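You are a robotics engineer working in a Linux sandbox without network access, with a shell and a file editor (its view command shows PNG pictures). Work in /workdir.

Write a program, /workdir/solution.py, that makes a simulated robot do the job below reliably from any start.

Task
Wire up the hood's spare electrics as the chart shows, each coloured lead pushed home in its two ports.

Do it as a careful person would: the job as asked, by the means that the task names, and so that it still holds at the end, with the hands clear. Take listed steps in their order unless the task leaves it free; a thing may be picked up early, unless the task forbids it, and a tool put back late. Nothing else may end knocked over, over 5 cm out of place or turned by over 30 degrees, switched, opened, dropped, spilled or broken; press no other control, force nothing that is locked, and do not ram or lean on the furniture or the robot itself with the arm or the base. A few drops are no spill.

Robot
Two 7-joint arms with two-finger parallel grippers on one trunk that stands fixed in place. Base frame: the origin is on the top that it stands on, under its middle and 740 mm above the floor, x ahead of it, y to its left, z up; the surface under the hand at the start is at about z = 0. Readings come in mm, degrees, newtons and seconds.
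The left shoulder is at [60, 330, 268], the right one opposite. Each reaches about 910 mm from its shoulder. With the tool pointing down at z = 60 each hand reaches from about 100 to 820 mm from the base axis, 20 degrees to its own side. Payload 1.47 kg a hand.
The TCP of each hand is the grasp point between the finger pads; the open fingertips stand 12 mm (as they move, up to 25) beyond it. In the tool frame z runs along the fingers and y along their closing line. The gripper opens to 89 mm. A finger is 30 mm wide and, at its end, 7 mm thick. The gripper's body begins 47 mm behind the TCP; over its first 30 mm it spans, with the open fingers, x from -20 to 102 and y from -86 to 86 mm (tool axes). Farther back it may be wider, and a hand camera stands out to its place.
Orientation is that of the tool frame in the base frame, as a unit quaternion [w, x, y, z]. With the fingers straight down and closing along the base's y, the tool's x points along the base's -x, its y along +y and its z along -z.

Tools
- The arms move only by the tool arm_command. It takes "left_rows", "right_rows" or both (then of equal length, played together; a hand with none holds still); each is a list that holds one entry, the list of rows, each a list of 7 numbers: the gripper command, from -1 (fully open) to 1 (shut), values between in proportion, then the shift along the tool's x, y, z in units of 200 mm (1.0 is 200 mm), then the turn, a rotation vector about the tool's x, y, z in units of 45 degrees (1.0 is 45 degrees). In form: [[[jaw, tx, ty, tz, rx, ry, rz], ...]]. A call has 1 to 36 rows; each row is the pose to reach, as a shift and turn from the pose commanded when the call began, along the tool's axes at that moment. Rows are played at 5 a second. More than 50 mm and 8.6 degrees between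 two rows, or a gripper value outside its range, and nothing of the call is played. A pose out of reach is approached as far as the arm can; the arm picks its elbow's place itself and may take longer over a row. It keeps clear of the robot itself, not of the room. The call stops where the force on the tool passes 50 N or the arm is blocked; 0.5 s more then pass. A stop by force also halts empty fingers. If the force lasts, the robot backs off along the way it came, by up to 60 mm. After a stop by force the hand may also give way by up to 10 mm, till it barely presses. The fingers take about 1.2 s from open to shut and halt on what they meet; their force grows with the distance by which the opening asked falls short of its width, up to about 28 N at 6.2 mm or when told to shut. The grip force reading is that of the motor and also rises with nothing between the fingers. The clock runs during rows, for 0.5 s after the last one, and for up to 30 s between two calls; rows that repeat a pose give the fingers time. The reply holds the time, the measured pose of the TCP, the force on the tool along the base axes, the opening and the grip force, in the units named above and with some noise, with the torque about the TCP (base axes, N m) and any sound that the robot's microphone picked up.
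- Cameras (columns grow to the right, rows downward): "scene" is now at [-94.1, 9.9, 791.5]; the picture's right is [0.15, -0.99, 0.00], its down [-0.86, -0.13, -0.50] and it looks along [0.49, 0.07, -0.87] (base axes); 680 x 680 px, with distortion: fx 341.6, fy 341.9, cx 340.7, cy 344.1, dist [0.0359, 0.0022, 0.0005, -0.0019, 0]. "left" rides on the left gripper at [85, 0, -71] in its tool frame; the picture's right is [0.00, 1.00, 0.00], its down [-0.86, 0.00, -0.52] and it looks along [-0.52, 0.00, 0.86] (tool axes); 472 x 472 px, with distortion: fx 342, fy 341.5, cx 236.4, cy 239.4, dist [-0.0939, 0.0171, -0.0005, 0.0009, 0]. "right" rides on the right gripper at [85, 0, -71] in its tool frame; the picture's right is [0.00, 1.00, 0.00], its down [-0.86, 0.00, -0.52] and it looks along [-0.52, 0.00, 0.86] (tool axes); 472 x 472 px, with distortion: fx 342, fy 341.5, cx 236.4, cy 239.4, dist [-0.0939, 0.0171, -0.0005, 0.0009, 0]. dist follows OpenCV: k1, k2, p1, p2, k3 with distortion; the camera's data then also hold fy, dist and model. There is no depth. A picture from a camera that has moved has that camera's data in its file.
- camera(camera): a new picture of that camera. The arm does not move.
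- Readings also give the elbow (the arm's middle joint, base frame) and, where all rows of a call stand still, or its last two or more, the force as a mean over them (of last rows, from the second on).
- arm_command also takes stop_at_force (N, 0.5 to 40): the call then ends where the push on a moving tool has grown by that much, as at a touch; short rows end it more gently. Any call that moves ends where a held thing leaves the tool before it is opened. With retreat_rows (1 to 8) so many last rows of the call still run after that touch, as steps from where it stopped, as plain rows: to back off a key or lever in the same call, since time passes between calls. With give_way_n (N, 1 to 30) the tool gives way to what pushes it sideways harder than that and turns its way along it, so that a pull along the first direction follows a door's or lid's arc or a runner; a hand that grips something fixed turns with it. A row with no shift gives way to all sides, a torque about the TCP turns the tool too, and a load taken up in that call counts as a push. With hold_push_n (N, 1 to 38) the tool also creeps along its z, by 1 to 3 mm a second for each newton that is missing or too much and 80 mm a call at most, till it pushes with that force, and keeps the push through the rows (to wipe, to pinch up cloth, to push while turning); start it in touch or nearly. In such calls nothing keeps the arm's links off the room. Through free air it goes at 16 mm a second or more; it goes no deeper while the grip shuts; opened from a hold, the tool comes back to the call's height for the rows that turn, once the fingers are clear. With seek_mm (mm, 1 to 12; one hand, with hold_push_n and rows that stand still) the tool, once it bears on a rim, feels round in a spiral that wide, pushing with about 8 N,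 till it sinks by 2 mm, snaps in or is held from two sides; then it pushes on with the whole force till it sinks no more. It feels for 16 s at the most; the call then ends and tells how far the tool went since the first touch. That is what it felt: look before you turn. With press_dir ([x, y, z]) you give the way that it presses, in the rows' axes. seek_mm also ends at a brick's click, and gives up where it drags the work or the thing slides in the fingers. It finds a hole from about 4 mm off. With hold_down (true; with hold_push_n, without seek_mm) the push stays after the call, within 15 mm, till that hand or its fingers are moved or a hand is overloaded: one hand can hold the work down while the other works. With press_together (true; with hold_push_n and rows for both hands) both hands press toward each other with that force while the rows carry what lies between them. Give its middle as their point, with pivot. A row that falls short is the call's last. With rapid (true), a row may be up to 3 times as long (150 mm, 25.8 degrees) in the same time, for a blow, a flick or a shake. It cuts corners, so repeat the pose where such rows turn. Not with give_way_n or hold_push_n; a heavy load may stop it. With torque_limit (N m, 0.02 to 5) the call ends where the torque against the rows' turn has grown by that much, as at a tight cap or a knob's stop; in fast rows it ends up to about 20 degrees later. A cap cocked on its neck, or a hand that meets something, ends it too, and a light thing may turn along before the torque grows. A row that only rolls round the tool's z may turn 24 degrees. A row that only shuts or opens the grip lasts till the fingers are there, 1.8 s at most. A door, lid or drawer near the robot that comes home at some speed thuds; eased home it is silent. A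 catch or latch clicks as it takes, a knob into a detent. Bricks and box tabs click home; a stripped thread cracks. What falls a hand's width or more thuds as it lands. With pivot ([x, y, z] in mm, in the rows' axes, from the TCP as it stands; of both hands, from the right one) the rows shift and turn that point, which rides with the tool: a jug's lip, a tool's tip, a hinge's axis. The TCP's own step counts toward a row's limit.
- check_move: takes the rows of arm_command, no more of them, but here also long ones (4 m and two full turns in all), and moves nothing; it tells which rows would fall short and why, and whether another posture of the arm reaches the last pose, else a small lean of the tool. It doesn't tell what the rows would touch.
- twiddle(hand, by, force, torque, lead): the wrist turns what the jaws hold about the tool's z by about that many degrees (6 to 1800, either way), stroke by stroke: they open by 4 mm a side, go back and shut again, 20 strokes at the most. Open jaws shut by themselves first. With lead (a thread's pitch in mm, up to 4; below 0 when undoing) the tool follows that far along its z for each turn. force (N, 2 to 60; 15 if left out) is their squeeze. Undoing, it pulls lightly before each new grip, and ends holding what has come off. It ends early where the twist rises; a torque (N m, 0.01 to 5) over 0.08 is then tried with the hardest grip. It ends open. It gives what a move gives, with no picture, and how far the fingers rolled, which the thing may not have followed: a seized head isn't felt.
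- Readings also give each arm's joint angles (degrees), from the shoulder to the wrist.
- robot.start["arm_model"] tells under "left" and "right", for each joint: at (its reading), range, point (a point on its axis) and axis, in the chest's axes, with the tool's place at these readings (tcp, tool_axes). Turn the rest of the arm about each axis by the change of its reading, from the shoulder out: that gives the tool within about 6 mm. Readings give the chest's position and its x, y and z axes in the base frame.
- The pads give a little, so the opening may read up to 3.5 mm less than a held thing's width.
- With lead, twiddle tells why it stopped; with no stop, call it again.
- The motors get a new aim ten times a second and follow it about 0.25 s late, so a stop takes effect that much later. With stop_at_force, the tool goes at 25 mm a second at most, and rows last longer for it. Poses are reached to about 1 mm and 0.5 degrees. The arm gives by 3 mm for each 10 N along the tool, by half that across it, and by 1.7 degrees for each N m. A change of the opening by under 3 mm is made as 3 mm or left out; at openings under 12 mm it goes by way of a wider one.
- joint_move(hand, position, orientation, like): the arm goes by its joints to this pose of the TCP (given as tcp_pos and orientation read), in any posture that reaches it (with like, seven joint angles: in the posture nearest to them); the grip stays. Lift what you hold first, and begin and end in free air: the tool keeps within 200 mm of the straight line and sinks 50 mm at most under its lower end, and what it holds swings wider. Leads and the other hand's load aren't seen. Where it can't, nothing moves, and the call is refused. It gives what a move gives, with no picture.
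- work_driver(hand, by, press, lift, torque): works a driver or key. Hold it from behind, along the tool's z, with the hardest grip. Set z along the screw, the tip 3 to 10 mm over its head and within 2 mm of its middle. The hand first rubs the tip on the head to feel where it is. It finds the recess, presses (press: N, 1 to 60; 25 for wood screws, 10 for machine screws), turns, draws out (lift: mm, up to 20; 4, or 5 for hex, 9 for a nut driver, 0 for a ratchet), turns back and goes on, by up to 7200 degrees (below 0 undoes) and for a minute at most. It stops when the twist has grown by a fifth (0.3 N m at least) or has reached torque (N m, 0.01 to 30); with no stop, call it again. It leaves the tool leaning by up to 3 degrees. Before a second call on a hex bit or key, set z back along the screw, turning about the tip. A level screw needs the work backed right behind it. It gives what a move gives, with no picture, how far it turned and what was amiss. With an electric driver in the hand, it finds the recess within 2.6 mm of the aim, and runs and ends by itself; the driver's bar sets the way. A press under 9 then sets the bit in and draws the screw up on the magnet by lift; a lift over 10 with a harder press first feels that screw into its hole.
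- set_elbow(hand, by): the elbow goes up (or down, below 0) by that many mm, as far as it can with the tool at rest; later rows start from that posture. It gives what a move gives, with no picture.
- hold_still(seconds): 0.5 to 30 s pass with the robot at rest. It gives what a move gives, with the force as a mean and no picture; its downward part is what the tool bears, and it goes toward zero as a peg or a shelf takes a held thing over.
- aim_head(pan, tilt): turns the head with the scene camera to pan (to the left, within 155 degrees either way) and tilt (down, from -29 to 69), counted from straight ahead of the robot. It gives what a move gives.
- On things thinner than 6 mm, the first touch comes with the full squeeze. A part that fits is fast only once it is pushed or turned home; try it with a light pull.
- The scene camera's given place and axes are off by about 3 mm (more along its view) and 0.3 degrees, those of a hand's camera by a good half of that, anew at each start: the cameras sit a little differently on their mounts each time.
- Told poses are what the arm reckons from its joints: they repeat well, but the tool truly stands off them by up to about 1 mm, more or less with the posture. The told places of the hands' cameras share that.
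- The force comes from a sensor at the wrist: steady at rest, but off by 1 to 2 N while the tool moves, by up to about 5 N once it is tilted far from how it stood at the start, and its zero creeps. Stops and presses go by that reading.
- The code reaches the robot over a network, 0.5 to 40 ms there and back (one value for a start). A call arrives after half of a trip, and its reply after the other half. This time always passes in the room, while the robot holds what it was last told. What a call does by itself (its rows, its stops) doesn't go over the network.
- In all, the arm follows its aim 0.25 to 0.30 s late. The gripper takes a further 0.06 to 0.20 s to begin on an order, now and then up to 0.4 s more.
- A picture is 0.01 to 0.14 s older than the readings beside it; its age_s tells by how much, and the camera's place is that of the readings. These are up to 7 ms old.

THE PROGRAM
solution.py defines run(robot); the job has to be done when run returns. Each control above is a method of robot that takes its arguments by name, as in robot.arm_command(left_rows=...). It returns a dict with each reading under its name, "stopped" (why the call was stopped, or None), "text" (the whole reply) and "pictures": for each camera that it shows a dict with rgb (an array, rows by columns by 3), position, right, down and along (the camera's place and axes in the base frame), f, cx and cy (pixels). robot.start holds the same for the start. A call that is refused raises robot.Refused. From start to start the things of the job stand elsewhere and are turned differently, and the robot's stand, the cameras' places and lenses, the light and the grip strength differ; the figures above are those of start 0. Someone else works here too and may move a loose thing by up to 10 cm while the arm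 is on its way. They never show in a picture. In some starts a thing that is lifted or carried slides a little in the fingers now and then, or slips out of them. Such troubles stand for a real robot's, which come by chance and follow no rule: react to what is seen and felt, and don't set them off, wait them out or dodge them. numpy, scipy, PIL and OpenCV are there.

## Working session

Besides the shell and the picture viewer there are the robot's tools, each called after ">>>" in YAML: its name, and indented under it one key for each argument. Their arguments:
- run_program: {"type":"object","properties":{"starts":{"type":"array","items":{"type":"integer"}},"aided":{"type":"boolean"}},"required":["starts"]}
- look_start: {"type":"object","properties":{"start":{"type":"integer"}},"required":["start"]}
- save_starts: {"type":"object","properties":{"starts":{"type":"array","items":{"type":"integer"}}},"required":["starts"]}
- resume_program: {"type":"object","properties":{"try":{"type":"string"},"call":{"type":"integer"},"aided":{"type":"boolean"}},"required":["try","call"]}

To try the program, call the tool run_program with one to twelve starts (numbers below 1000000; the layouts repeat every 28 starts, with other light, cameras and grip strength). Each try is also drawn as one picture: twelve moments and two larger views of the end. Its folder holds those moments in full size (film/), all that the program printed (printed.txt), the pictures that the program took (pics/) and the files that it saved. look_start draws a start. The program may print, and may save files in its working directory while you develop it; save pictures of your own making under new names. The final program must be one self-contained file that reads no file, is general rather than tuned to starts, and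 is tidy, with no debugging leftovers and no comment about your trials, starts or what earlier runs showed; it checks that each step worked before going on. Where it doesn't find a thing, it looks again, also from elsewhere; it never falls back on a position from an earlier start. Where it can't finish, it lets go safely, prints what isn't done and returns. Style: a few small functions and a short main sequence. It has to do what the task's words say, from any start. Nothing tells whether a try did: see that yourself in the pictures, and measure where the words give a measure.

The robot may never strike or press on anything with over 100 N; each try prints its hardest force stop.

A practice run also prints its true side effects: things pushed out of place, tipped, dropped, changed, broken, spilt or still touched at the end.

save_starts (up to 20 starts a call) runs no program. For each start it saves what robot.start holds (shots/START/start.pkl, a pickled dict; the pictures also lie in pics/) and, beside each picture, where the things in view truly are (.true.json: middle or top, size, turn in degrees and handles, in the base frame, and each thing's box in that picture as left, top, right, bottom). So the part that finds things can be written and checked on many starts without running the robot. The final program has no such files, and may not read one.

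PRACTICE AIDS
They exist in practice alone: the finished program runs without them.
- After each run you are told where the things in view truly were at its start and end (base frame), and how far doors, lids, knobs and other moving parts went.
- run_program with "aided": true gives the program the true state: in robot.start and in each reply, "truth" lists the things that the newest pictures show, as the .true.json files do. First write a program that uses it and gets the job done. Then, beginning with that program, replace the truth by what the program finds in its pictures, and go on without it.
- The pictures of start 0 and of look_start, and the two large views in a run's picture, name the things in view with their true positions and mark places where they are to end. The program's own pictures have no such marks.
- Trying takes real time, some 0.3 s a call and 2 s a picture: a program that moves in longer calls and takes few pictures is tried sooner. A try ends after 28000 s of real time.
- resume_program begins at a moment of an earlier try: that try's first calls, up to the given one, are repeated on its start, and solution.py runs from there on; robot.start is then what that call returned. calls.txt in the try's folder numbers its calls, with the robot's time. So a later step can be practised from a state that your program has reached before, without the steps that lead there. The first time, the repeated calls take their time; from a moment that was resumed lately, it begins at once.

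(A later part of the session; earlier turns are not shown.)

View /workdir/v/a.png

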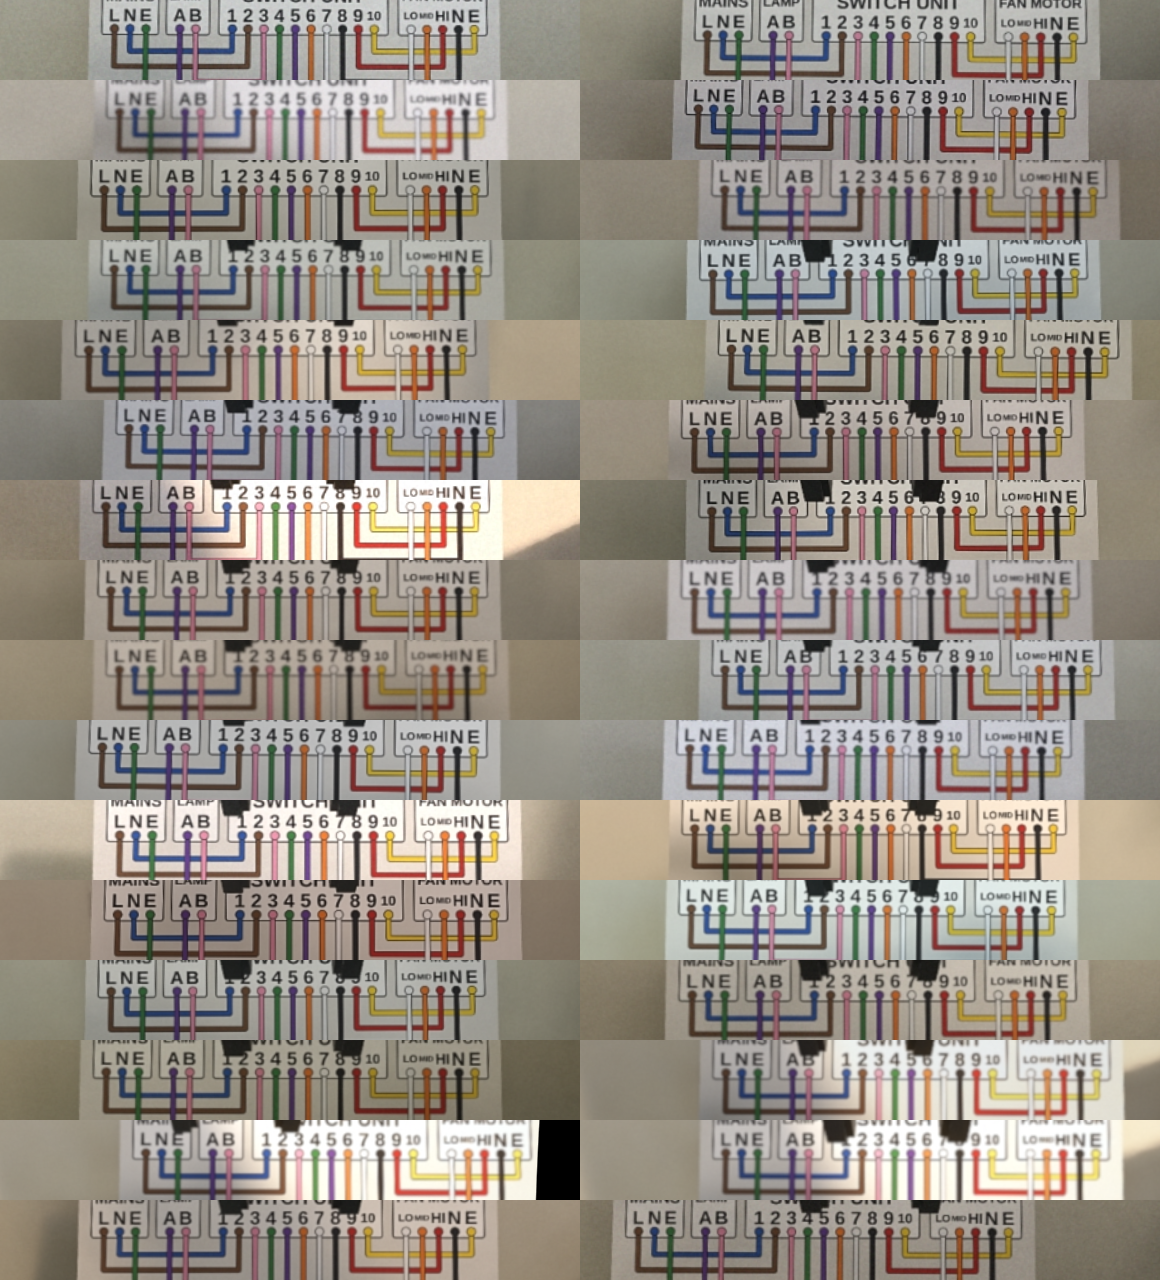

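```bash
cd /workdir && wc -l core.py dev.py && ls runs | tail -20
```

```text
  999 core.py
  133 dev.py
 1132 total
015_start102
015_start105
015_start84
015_start88
015_start89
015_start90
015_start91
015_start95
016_start112
016_start113
016_start114
016_start116
016_start118
016_start119
016_start121
016_start122
016_start125
016_start130
016_start137
016_start36
```

```bash
cd /workdir && sed -n 1,520p core.py
```

```text
"""Wires the hood's units as their chart shows. Lengths are in mm, angles in degrees, forces in N."""
from collections import namedtuple
from itertools import combinations, islice, permutations, product

import cv2
import numpy as np
from numpy.linalg import norm
from scipy import optimize
from scipy.spatial.transform import Rotation

# The board of units, measured ahead of its face and left of the switch unit's middle.
PORTS = np.r_[360, 330, 300, 235, 205, 135:-136:-30, -205:-326:-30].astype(float)
PORT_Z, BOX_TOP, BENCH = 42., 72., 600.
MAT, WOOD = (100, 117, 108), (115, 88, 55)
TOPS = [(0, 85, -350, 385, (70, 62, 52)), (0, 85, 275, 385, (190, 190, 188)),
        (48, 73, 331, 372, (165, 38, 35)), (0, 85, 179, 261, (175, 172, 138)),
        (0, 85, -160, 160, (115, 118, 130)), (42, 79, -99, 100, (180, 180, 175)),
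        (0, 85, -350, -180, (48, 50, 54))]

# Each lead's colour as the chart prints it, and its tone (see tone) against the mat.
INKS = dict(green=(70, 130, 80), purple=(100, 60, 150), brown=(115, 85, 65), pink=(235, 150, 185),
            blue=(50, 90, 175), red=(195, 45, 50), white=(235, 235, 235), yellow=(235, 205, 60),
            black=(45, 45, 48), orange=(230, 125, 55))
TONES = dict(green=(-.18, -.39, -.37), purple=(-.12, .4, .59), brown=(-.36, .36, -.21), pink=(.25, .49, .17),
             blue=(-.17, -.27, .48), red=(-.31, 1., .02), white=(.5, .12, .04), yellow=(.02, .26, -.98),
             black=(-.8, .09, .04), orange=(-.18, .61, -.62))
NEUTRAL, SURE, DOUBTFUL = ('white', 'black'), .6, .48
PLUG_RADIUS, PLUG_HALF, CORD_RADIUS, LEAD_LENGTH = 6., 12., 1.6, 400.

# The hand: the open finger's outline (tool x, z), its working opening and the TCP's working heights.
FINGER = np.array([(-14.3, -24), (-14.3, 10.4), (14.2, 10.4), (25.7, -.9), (25.7, -25)])
OUTLINE = np.array([(18, 45), (18, -45), (-30, 60), (-30, -60), (-105, 45), (-105, -45)])
OPENING, GRIP_BACK = 22., 9.
TOUCH_Z, GRIP_Z, SKIM_Z, CARRY_Z, CLEAR_Z, LOOK_Z, SURVEY_Z, HANG_Z = 25.2, 28.5, 38., 92., 170., 180., 270., 440.
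UP = np.array([0., 0., 1.])

# A loose plug as it was seen, and a way to take hold of it: where and on what the fingers shut, how far that is
# behind the plug's middle, from how far behind they come, and by how much the tool is turned against the plug.
Plug = namedtuple('Plug', 'middle yaw score')
Hold = namedtuple('Hold', 'grip radius behind run_up flip', defaults=(0, 0))


class Stuck(Exception):
    """A step that could not be done."""


# ---------------------------------------------------------------- geometry

def first(items):
    return items[0]


def heading(yaw):
    return np.array([np.cos(np.radians(yaw)), np.sin(np.radians(yaw)), 0.])


def bearing(vector):
    return np.degrees(np.arctan2(vector[1], vector[0]))


def wrap(angle):
    return (angle + 180) % 360 - 180


class Frame:
    """Level axes on the bench: ahead along yaw, left and up."""

    def __init__(self, origin, yaw):
        self.origin, self.yaw = np.array([origin[0], origin[1], 0.]), yaw
        self.axes = np.array([heading(yaw), heading(yaw + 90), UP])

    def at(self, ahead, left=0., up=0.):
        return self.origin + np.stack(np.broadcast_arrays(ahead, left, up), -1) @ self.axes

    def local(self, point):
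        return (point - self.origin) @ self.axes.T

    def pose(self, ahead, left, up, pitch=0.):
        """The tool there, fingers down and pitched forward, its camera behind it."""
        return self.at(ahead, left, up), Rotation.from_euler('ZY', [self.yaw, 180 - pitch], degrees=True)


def at_height(pose, up):
    return np.r_[pose[0][:2], up], pose[1]


def raised(pose):
    return at_height(pose, max(pose[0][2], CLEAR_Z))


def steps_along(start, path, pace):
    """The poses of a path, cut into steps that the arm takes in one row each."""
    steps = []
    for (p, r), (goal, facing) in zip([start, *path], path):
        turn = (r.inv() * facing).as_rotvec()
        count = int(max(norm(goal - p) / pace, np.degrees(norm(turn)) / 8.4)) + 1
        steps += [(p + k * (goal - p), r * Rotation.from_rotvec(k * turn)) for k in np.arange(1, count + 1) / count]
    return steps


def polish(misfit, start, steps):
    simplex = start + np.eye(len(start) + 1, len(start), -1) * steps
    return optimize.minimize(misfit, start, method='Nelder-Mead',
                             options=dict(initial_simplex=simplex, xatol=.05, fatol=1e-4))


# ---------------------------------------------------------------- pictures

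def camera_axes(pic):
    return np.array([pic['right'], pic['down'], pic['along']])


def project(pic, points):
    x, y, z = np.moveaxis((points - pic['position']) @ camera_axes(pic).T, -1, 0)
    z = np.maximum(z, .4 * np.hypot(x, y) + 1e-6)
    x, y = x / z, y / z
    k1, k2, p1, p2, k3 = pic['dist']
    r2 = x * x + y * y
    gain = 1 + r2 * (k1 + r2 * (k2 + r2 * k3))
    return np.stack([pic['cx'] + pic['f'] * (x * gain + 2 * p1 * x * y + p2 * (r2 + 2 * x * x)),
                     pic['cy'] + pic['fy'] * (y * gain + 2 * p2 * x * y + p1 * (r2 + 2 * y * y))], -1)


def sample(pic, image, points, outside=np.nan):
    """What an image taken like pic shows at a grid of points in the room."""
    pixels = project(pic, points).astype(np.float32)
    return cv2.remap(image, pixels[..., 0], pixels[..., 1], cv2.INTER_LINEAR, borderValue=(outside,) * 4)


def soften(image, width):
    return cv2.GaussianBlur(image, (0, 0), width)


def log_colour(rgb):
    return np.log(np.asarray(rgb, np.float32) + 12)


def tone(rgb, ground):
    """Lightness, redness and blueness of a colour against the ground that it lies on."""
    r, g, b = np.moveaxis(np.log((rgb / ground + .1) / 1.1), -1, 0)
    return np.stack([(r + g + b) / 3, r - g, b - g], -1).astype(np.float32)


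def camera_error(pic, position, rotation, width):
    """How far a hand camera sits off its told place, in its own axes, from the open fingers' outline."""
    edge = np.diff(FINGER, axis=0)[:, None]
    along = FINGER[:-1, None] + np.linspace(.2, .8, 15)[:, None] * edge
    outward = edge[..., ::-1] * (-1, 1) / norm(edge, axis=-1, keepdims=True)
    xz = np.array([along + outward, along - outward]).reshape(2, -1, 2)
    points = np.concatenate([np.insert(xz, 1, y, -1) for y in (width / 2, -width / 2)], 1)
    points = position + points @ rotation.as_matrix().T

    def misfit(error):
        outside, inside = sample(pic, grey, points - error @ camera_axes(pic))
        return np.nanmean(inside - outside)

    error = np.zeros(3)
    for blur in (4, 1.2):
        grey = soften(log_colour(pic['rgb']).mean(-1), blur)
        error = polish(misfit, error, 1).x
    return error


# ---------------------------------------------------------------- the board and its chart

def board_model():
    """Points on the units' tops and faces and on the mat before them, with their colours."""
    rows = [(a, BOX_TOP) for a in range(2, 85, 4)] + [(0, z) for z in range(16, 70, 8)]
    rows += [(-3, 9)] + [(a, 0) for a in range(-26, -10, 4)]
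    ahead, left, up = points = np.array([np.broadcast_arrays(a, np.arange(-368., 405, 4), z)
                                         for a, z in rows]).swapaxes(0, 1)
    colours = np.where(up[..., None] == 9, WOOD, MAT)
    for near, far, rightmost, leftmost, colour in TOPS:
        colours[(ahead >= near) & (ahead < far) & (left >= rightmost) & (left < leftmost) & (up > 12)] = colour
    return points, log_colour(colours)


def match_board(pic):
    """The board's frame in a picture of the head camera, and how well the board matches there."""
    def detail(image):
        image = image + 2 * (image - image.mean(-1, keepdims=True))
        return image - cv2.blur(image, (41, 41))

    def rough(yaw):
        turned = Frame((0, 0), yaw)
        view = detail(sample(pic, image, turned.at(ahead, left, BOX_TOP), 4.5))
        match = cv2.matchTemplate(view, model[points[2, :, 0] == BOX_TOP], cv2.TM_CCOEFF_NORMED)
        _, score, _, (j, i) = cv2.minMaxLoc(match)
        return score, *turned.at(ahead[i, j] - points[0, 0, 0], left[i, j] - points[1, 0, 0])[:2], yaw

    def misfit(x):
        view = detail(sample(pic, image, Frame(x, x[2]).at(*points), 4.5))
        return -np.corrcoef(view.ravel(), model.ravel())[0, 1]

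    points, colours = board_model()
    model, image = detail(colours), log_colour(pic['rgb'])
    ahead, left = np.mgrid[100:800:4., -800:800:4.]
    fit = polish(misfit, np.array(max(map(rough, np.arange(-90, 90, 3.)))[1:]), (12, 8, 2))
    return Frame(fit.x, fit.x[2]), -fit.fun


def match_ports(board, pics, turn):
    """The board's frame, turned by no more than turn, that fits the row of port holes, and the share that fit."""
    def moved(x):
        return Frame(board.at(x[0], x[1]), board.yaw + np.clip(x[2], -turn, turn))

    def holes(x):
        points = moved(x).at(0, PORTS[None], PORT_Z)
        return np.concatenate([sample(pic, dark, points)[0] for pic, dark in zip(pics, spots)])

    def misfit(x):
        return -np.nansum(holes(x))

    greys = [log_colour(pic['rgb']).mean(-1) for pic in pics]
    spots = [np.tanh(8 * (soften(grey, 4) - soften(grey, 2))) for grey in greys]
    best = polish(misfit, min(np.mgrid[-14:15:2, -10:11:2, -1.5:1.6:.5].reshape(3, -1).T, key=misfit), (1, 1, .2)).x
    seen = holes(best)
    return moved(best), np.mean(seen[np.isfinite(seen)] > .25)


def match_chart(pic, board):
    """Each colour's two ports, from the coloured dots under the chart's port names; None if unclear."""
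    def reading(row, start, scale):
        cost = unlike[row, np.round(start + scale * (PORTS[0] - PORTS)).astype(int)]
        colours = optimize.linear_sum_assignment(cost.repeat(2, 1))[1] // 2
        return cost[:, colours].trace(), colours, cost[:, colours]

    height, left = np.mgrid[30:-50:-1., 290:-290:-1.]
    view = sample(pic, pic['rgb'], board.at(218 + .342 * height, left, 275 + .94 * height), 0)
    paper = cv2.morphologyEx(cv2.blur(view, (3, 3)), cv2.MORPH_CLOSE, np.ones((41, 41))) + 1.
    ink = tone(cv2.blur(view, (3, 7)), paper)
    unlike = norm((ink[:, :, None] - tone(np.array(list(INKS.values())), 235.)) * (.7, 1, 1), axis=-1)
    _, colours, cost = min((reading(row, start, scale) for row in range(10, 70, 3) for start in range(30, 190)
                            for scale in np.linspace(.525, .545, 5)), key=first)
    dearer = cost - cost.diagonal()[:, None]
    if (dearer + dearer.T)[colours[:, None] != colours].min() > .1:
        return {name: list(PORTS[colours == k]) for k, name in enumerate(INKS)}


# ---------------------------------------------------------------- the leads on the mat

def mat_colour(rgb, known):
    """The bare mat's colour at every place of a view, under the light that falls there."""
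    hue = tone(rgb, np.median(rgb[known], 0) + 1.)[..., 1:]
    plain = cv2.erode(np.float32(known & (norm(hue, axis=-1) < .25)), np.ones((3, 3)))[..., None]
    filled = soften(rgb * plain, 12) / (soften(plain, 12)[..., None] + 1e-9)
    return cv2.medianBlur(np.where(plain > 0, rgb, filled).astype(np.uint8), 41) + 1.


def lead_shares(rgb, mat):
    """For every pixel, how likely it shows each lead and not the mat, a shadow or another lead's fringe."""
    tones = np.array(list(TONES.values()))
    ratios = 1.1 * np.exp(tones @ np.linalg.inv([[1 / 3, 1, 0], [1 / 3, -1, -1], [1 / 3, 0, 1]])) - .1
    expected = np.float32(mat[:, :, None] * ratios)
    expected = tone(expected / np.maximum(expected.max(-1, keepdims=True) / 255, 1), mat[:, :, None])
    expected = np.insert(expected, len(TONES), (-.15, 0, 0), 2)
    shading = [.35 if name in NEUTRAL else .15 for name in TONES] + [.25]
    seen = tone(rgb, mat)[:, :, None]
    off = seen - expected
    off[..., 0] = .35 * np.maximum(abs(off[..., 0]) - shading, 0)
    odds = np.exp(-45 * norm(off, axis=-1) / (.7 + norm(expected[..., 1:], axis=-1)))
    shares = np.float32(odds / odds.sum(-1, keepdims=True))[..., :-1]
    around = soften(shares * norm(seen * np.float32((.5, 1, 1)), axis=-1) ** 2, 1.5)
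    return shares * (around == around.max(-1, keepdims=True))


class TopView:
    """A hand camera's picture laid flat at a height, a pixel to the millimetre, and sorted by colour."""

    def __init__(self, pic, board, height=PLUG_RADIUS):
        self.board, self.eye, self.height = board, board.local(pic['position']), height
        rays = [(x, y, 1) for x in (-.72, .72) for y in (-.74, .08)] @ camera_axes(pic) @ board.axes.T
        corners = (self.eye + rays * (height - self.eye[2]) / rays[:, 2:])[:, :2]
        self.corner = corners.min(0)
        ahead, left = np.indices(np.ptp(corners, axis=0).astype(int)) + self.corner[:, None, None]
        points = board.at(ahead, left, height)
        column, row = np.moveaxis(project(pic, points), -1, 0)
        self.known = ((abs(row - 132) < 130) & (abs(column - 235.5) < 233) & (abs(left) < BENCH)
                      & ((ahead < -8 - height / 14) | (abs(left - 17) > 390)))
        self.rgb = sample(pic, soften(pic['rgb'], .7), points, 0)
        shares = lead_shares(self.rgb, mat_colour(self.rgb, self.known)) * self.known[..., None]
        self.leads, self.things = dict(zip(TONES, np.moveaxis(shares, -1, 0).copy())), shares.sum(-1)

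    def cells(self, points):
        """The rows and columns at which points on or above the view's plane appear."""
        rays = self.board.local(points) - self.eye
        return self.eye[:2] + rays[..., :2] * np.maximum((self.height - self.eye[2]) / rays[..., 2:], 1) - self.corner

    def at(self, image, points, outside=0.):
        cells = np.float32(self.cells(points))
        return cv2.remap(image, cells[..., 1], cells[..., 0], cv2.INTER_LINEAR, borderValue=outside)

    def shows(self, points):
        return self.at(np.float32(self.known), points).min() > .5

    def lead(self, colour):
        """The shares of one colour, filled in where other cords pass over it."""
        bridged = cv2.morphologyEx(self.leads[colour], cv2.MORPH_CLOSE, np.ones((11, 11)))
        return soften(np.minimum(bridged, self.leads[colour] + cv2.dilate(self.things - self.leads[colour], None)), .8)

    def likeness(self, image, frame, front=18):
        """How well a plug lying in this frame, seen from its cord up to front, explains an image."""
        along, across = np.mgrid[-34.:front, -10:11.]
        beyond = abs(across) - np.interp(along, [-24, -23, -13, -12, 12, 13], [1.6, 2.6, 4.3, 6, 6, -9])
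        seen = self.at(image, frame.at(along, across))
        return seen[beyond <= 0].mean() - seen[beyond > 1].mean()

    def plugs(self, colour, ports=()):
        """The plugs of a colour that are wholly in view and not in these ports, the clearest first."""
        def misfit(x):
            return -self.likeness(image, Frame(x, x[2]))

        image, found = self.lead(colour), []
        for port in ports:
            self.draw(image, self.board.at([0, -28], port, PORT_Z), 17, 0)
        blobs = cv2.blur(image, (9, 9)) - cv2.blur(image, (31, 31))
        for _ in range(6):
            _, strength, _, cell = cv2.minMaxLoc(blobs)
            if strength < .3:
                break
            spot = self.board.at(*(self.corner + cell[::-1]))
            guesses = (np.r_[(spot + shift * heading(yaw))[:2], yaw]
                       for yaw in range(0, 360, 10) for shift in range(-12, 13, 4))
            fit = polish(misfit, min(guesses, key=misfit), (2, 2, 5))
            plug = Plug(np.r_[fit.x[:2], 0], wrap(fit.x[2]), -fit.fun)
            cv2.circle(blobs, cell, 12, 0, -1)
            found += [plug] * int(plug.score > DOUBTFUL)
        found.sort(key=lambda plug: -plug.score)
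        return [plug for k, plug in enumerate(found) if self.shows(Frame(*plug[:2]).at(*np.mgrid[-30:11:10, -3:4:6]))
                and not any(np.all(abs(Frame(*other[:2]).local(plug.middle)[:2]) < (30, 9)) for other in found[:k])]

    def cord(self, colour, plug):
        """Frames along a plug's cord, 5 mm apart and facing the plug, as far as it can be followed."""
        image, turns = self.lead(colour), np.arange(-20, 21, 4.)
        frames = [Frame(plug.middle - 24 * heading(plug.yaw), plug.yaw)]
        while len(frames) < 29:
            fan = np.array([Frame(frames[-1].origin, frames[-1].yaw + turn).at(np.arange(-3, -22, -2.))
                            for turn in turns])
            support = self.at(image, fan).mean(1) - .004 * abs(turns)
            if support.max() < .12:
                break
            yaw = frames[-1].yaw + turns[support.argmax()]
            frames.append(Frame(frames[-1].origin - 5 * heading(yaw), yaw))
        return frames

    def draw(self, image, line, width, value):
        cv2.polylines(image, [np.int32(self.cells(np.array(line))[:, ::-1].round())], False, value, width)

    def area(self, image, frame, back, front, width, up=0.):
        """How much of an image lies in a strip along a frame."""
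        return self.at(image, frame.at(*np.mgrid[-back:front, -width:width + 1.], up)).sum()

    def obstacles(self, colour, plug, cord, wired):
        """Besides a plug and its cord: the cords that hang from filled ports, the other plugs, and everything."""
        body, away, over = Frame(*plug[:2]).at([17, -12]), np.ones_like(self.things), np.zeros_like(self.things)
        for line, width in ((body, 18), ([body[1], *(frame.origin for frame in cord)], 9)):
            self.draw(away, line, width, 0)
            self.draw(over, line, width // 3, 1)
        rest = {name: share * np.maximum(away, over * (name != colour)) for name, share in self.leads.items()}
        things = sum(rest.values()) + np.float32(~self.known) / 15
        hanging = sum((rest[name] for name in wired), things * over)
        return hanging, away * cv2.morphologyEx(self.things, cv2.MORPH_OPEN, np.ones((8, 8))), things

    def crowding(self, hold, hanging, plugs, things):
        """The area of things in the fingers' way. On a plug they stay above the cords that lie on the mat."""
        landing, width = Frame(hold.grip.at(-hold.run_up), hold.grip.yaw), 14 + hold.radius
        over = max(self.area(hanging, landing, 17, 20, width, up) for up in (0, 24, PORT_Z))
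        under = self.area(plugs + hanging / 8 if hold.radius == PLUG_RADIUS else things, hold.grip, 17, 20, width)
        return over * (.5 if hold.run_up else 1) + under

    def gap(self, colour, port):
        """How far a plug of this colour stands out of a port; infinite if it is not in it."""
        image = self.lead(colour)
        score, gap = max((self.likeness(image, Frame(self.board.at(-PLUG_HALF - gap, port + side), self.board.yaw), -2), gap)
                         for gap in np.arange(-4, 14, .25) for side in range(-3, 4))
        return gap if score > .35 else np.inf


# ---------------------------------------------------------------- the arms

class Arm:
    """An arm's kinematics, to try out postures before the arm takes them."""

    def __init__(self, model, chest):
        self.rest, (self.low, self.high) = np.radians(model['at']), np.radians(model['range']).T
        self.points, self.tcp = np.add(model['point'], chest), np.add(model['tcp'], chest)
        self.base, self.axes = self.points[0], model['axis'] / norm(model['axis'], axis=1, keepdims=True)
        self.tool = np.transpose(model['tool_axes'])

    def forward(self, angles):
        """The tool's place and axes, and each joint's place and axis."""
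        turned, shift, joints = np.eye(3), np.zeros(3), []
        turns = Rotation.from_rotvec(self.axes * (angles - self.rest)[:, None]).as_matrix()
        for point, axis, turn in zip(self.points, self.axes, turns):
            joints.append((turned @ point + shift, turned @ axis))
            shift, turned = shift + turned @ (point - turn @ point), turned @ turn
        return turned @ self.tcp + shift, turned @ self.tool, *np.swapaxes(joints, 0, 1)

    def pose(self, angles):
        tcp, tool, _, _ = self.forward(angles)
        return tcp, Rotation.from_matrix(tool)

    def azimuth(self, point):
        """The first joint's angle that turns the arm toward a point."""
        return bearing(point - self.base) * self.axes[0, 2]

    def follow(self, angles, poses, ease=(1,) * 7):
        """The postures that take the tool through poses with the least joint motion; None if out of reach."""
        postures = []
        for goal, facing in poses:
            for _ in range(30):
                tcp, tool, places, axes = self.forward(angles)
                error = np.r_[goal - tcp, 300 * Rotation.from_matrix(facing.as_matrix() @ tool.T).as_rotvec()]
                if norm(error) < 1:
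                    break
                jacobian, free = np.vstack([np.cross(axes, tcp - places).T, 300 * axes.T]), np.array(ease, float)
                for _ in range(2):
                    moving = jacobian * free
                    change = free * (moving.T @ np.linalg.solve(moving @ moving.T + 30 * np.eye(6), error))
                    free *= (angles + change > self.low) & (angles + change < self.high)
                angles = np.clip(angles + change / max(1, 3 * abs(change).max()), self.low, self.high)
            else:
                return None
            postures.append(angles)
        return postures

    def postures(self, pose):
        """Upright postures for a pose: the wrist straight or folded over, and wound either way."""
        azimuth = self.azimuth(pose[0])
        for twist, bend in ((0, 50), (168, -50), (-168, -50)):
            _, tool, _, axes = self.forward(np.radians([azimuth, 10, 0, 120, twist, bend, 0]))
            roll = wrap((bearing(pose[1].apply((0, 1, 0))) - bearing(tool[:, 1])) * np.sign(axes[6, 2]))
            for winding in (roll - 360, roll, roll + 360):
                if abs(winding) < 210:
                    seed = np.radians([azimuth, 10, 0, 120, twist, bend, np.clip(winding, -170, 170)])
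                    yield from self.follow(seed, [pose], (1, 1, .4, 1, .3, 1, 1)) or []

    def strain(self, postures, board):
        """How awkward postures are: above 1, the arm comes too near the wall, the chart, the robot or a joint's end."""
        tcp, tool, places, _ = map(np.array, zip(*map(self.forward, postures)))
        elbow = places[:, 3]
        parts = np.array([*np.linspace(elbow, places[:, 5], 4), places[:, 6], tcp, tcp + tool @ (70, 0, -70)])
        radii = np.array([105, 90, 75, 65, 55, 30, 40])[:, None]
        ahead, left, up = np.moveaxis(board.local(parts), -1, 0)
        pole, other, own = (norm((parts - self.base * side)[..., :2], axis=-1) for side in (0, (1, -1, 1), 1))
        gaps = [np.array([np.maximum(110 + .36 * up - ahead, abs(left) - 300), pole - 25, other - 80]) - radii,
                left + BENCH - np.array([110, 115, 120, 125, 90, 60, 60])[:, None],
                own[-2:] - 112, np.where(ahead[-2] > 5, up[-2] - 150, 60),
                ((171, 167) - np.degrees(np.abs(postures)[:, [3, 6]])) * (6, 3), (np.degrees(postures)[:, 5] + 89) * 8]
        sideways = np.cross(UP, tcp - self.base)
        swing = abs(np.sum((elbow - self.base) * sideways, -1)) / norm(sideways, axis=-1)
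        return max(1 - min(map(np.min, gaps)) / 60, swing.max() / 290)


def folded(posture):
    return abs(posture[4]) > np.pi / 2


def with_wrist(posture, azimuth, shoulder, elbow, bend):
    """An upright posture whose wrist is folded and wound as in another."""
    twist, bend = (168 * np.sign(posture[4]), -bend) if folded(posture) else (0, bend)
    return np.r_[np.radians([azimuth, shoulder, 0, elbow, twist, bend]), np.clip(posture[6], -2.5, 2.5)]


class Hand:
    """One arm with its gripper and camera, working at a board."""

    def __init__(self, robot, side, board):
        self.robot, self.side, self.board, self.opening = robot, side, board, OPENING
        self.sign, self.seated = 1 if side == 'left' else -1, 0
        self.arm = Arm(robot.start['arm_model'][side], robot.start['chest position'])
        self.read(robot.start)
        self.camera_error = camera_error(robot.start['pictures'][side], *self.pose, self.width)

    def read(self, reply, aim=None):
        """Take in a reply; tells whether the tool got to its aim, which later rows then count from."""
        position, orientation, angles, self.width = (reply[f'{self.side}_{name}'] for name in (
            'tcp_pos', 'orientation', 'joint angles', 'gripper_width'))
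        self.angles, self.heard = np.radians(angles), reply['text'].partition('heard:')[2].partition('\n')[0]
        self.seated += self.heard.count('snap') - self.heard.count('pop')
        self.pose = np.array(position), Rotation.from_quat(np.roll(orientation, -1))
        there = (aim is not None and not reply['stopped'] and 'commanded pose' not in reply['text']
                 and norm(self.pose[0] - aim[0]) < 16)
        self.aim = aim if there else self.pose
        return there

    def rows(self, poses):
        origin, back = self.aim[0], self.aim[1].inv()
        return {self.side + '_rows': [[np.r_[1 - self.opening / 44.7, back.apply(p - origin) / 200,
                                             (back * r).as_rotvec(degrees=True) / 45].tolist() for p, r in poses]]}

    def move(self, *path, opening=None, pace=45, **options):
        """Go straight from pose to pose; tells whether the last one was reached."""
        self.opening = self.opening if opening is None else opening
        steps = steps_along(self.aim, path or [self.aim], pace)
        calls = [steps[k:k + 36] for k in range(0, len(steps), 36)]
        return all(self.read(self.robot.arm_command(**self.rows(call), **options), call[-1]) for call in calls)

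    def feel(self, *path, force=10, pace=10):
        """Go from pose to pose until something resists; tells whether the last one was reached."""
        return self.move(*path, pace=pace, stop_at_force=force)

    def rise(self):
        if self.aim[0][2] < CLEAR_Z - 10:
            self.move(raised(self.aim))

    def way_to(self, posture):
        """The postures on the way to one. A wrist swings wide as it is rewound, so it does that in the open."""
        if np.all(abs(posture - self.angles)[[4, 6]] < (1.5, 3.5)):
            return [posture]
        azimuth = self.arm.azimuth(self.board.at(-130, 180 * self.sign))
        return [with_wrist(q, azimuth, *((-7, 117, 72) if folded(q) else (-38, 141, 77)))
                for q in (self.angles, posture)] + [posture]

    def plan(self, *path):
        """The ways to postures from which the arm can go down a path and up again, the easiest first."""
        choices, top = [], raised(path[0])
        for posture in self.arm.postures(top):
            way, along = self.way_to(posture), self.arm.follow(posture, steps_along(top, [*path, raised(path[-1])], 45))
            if along:
```

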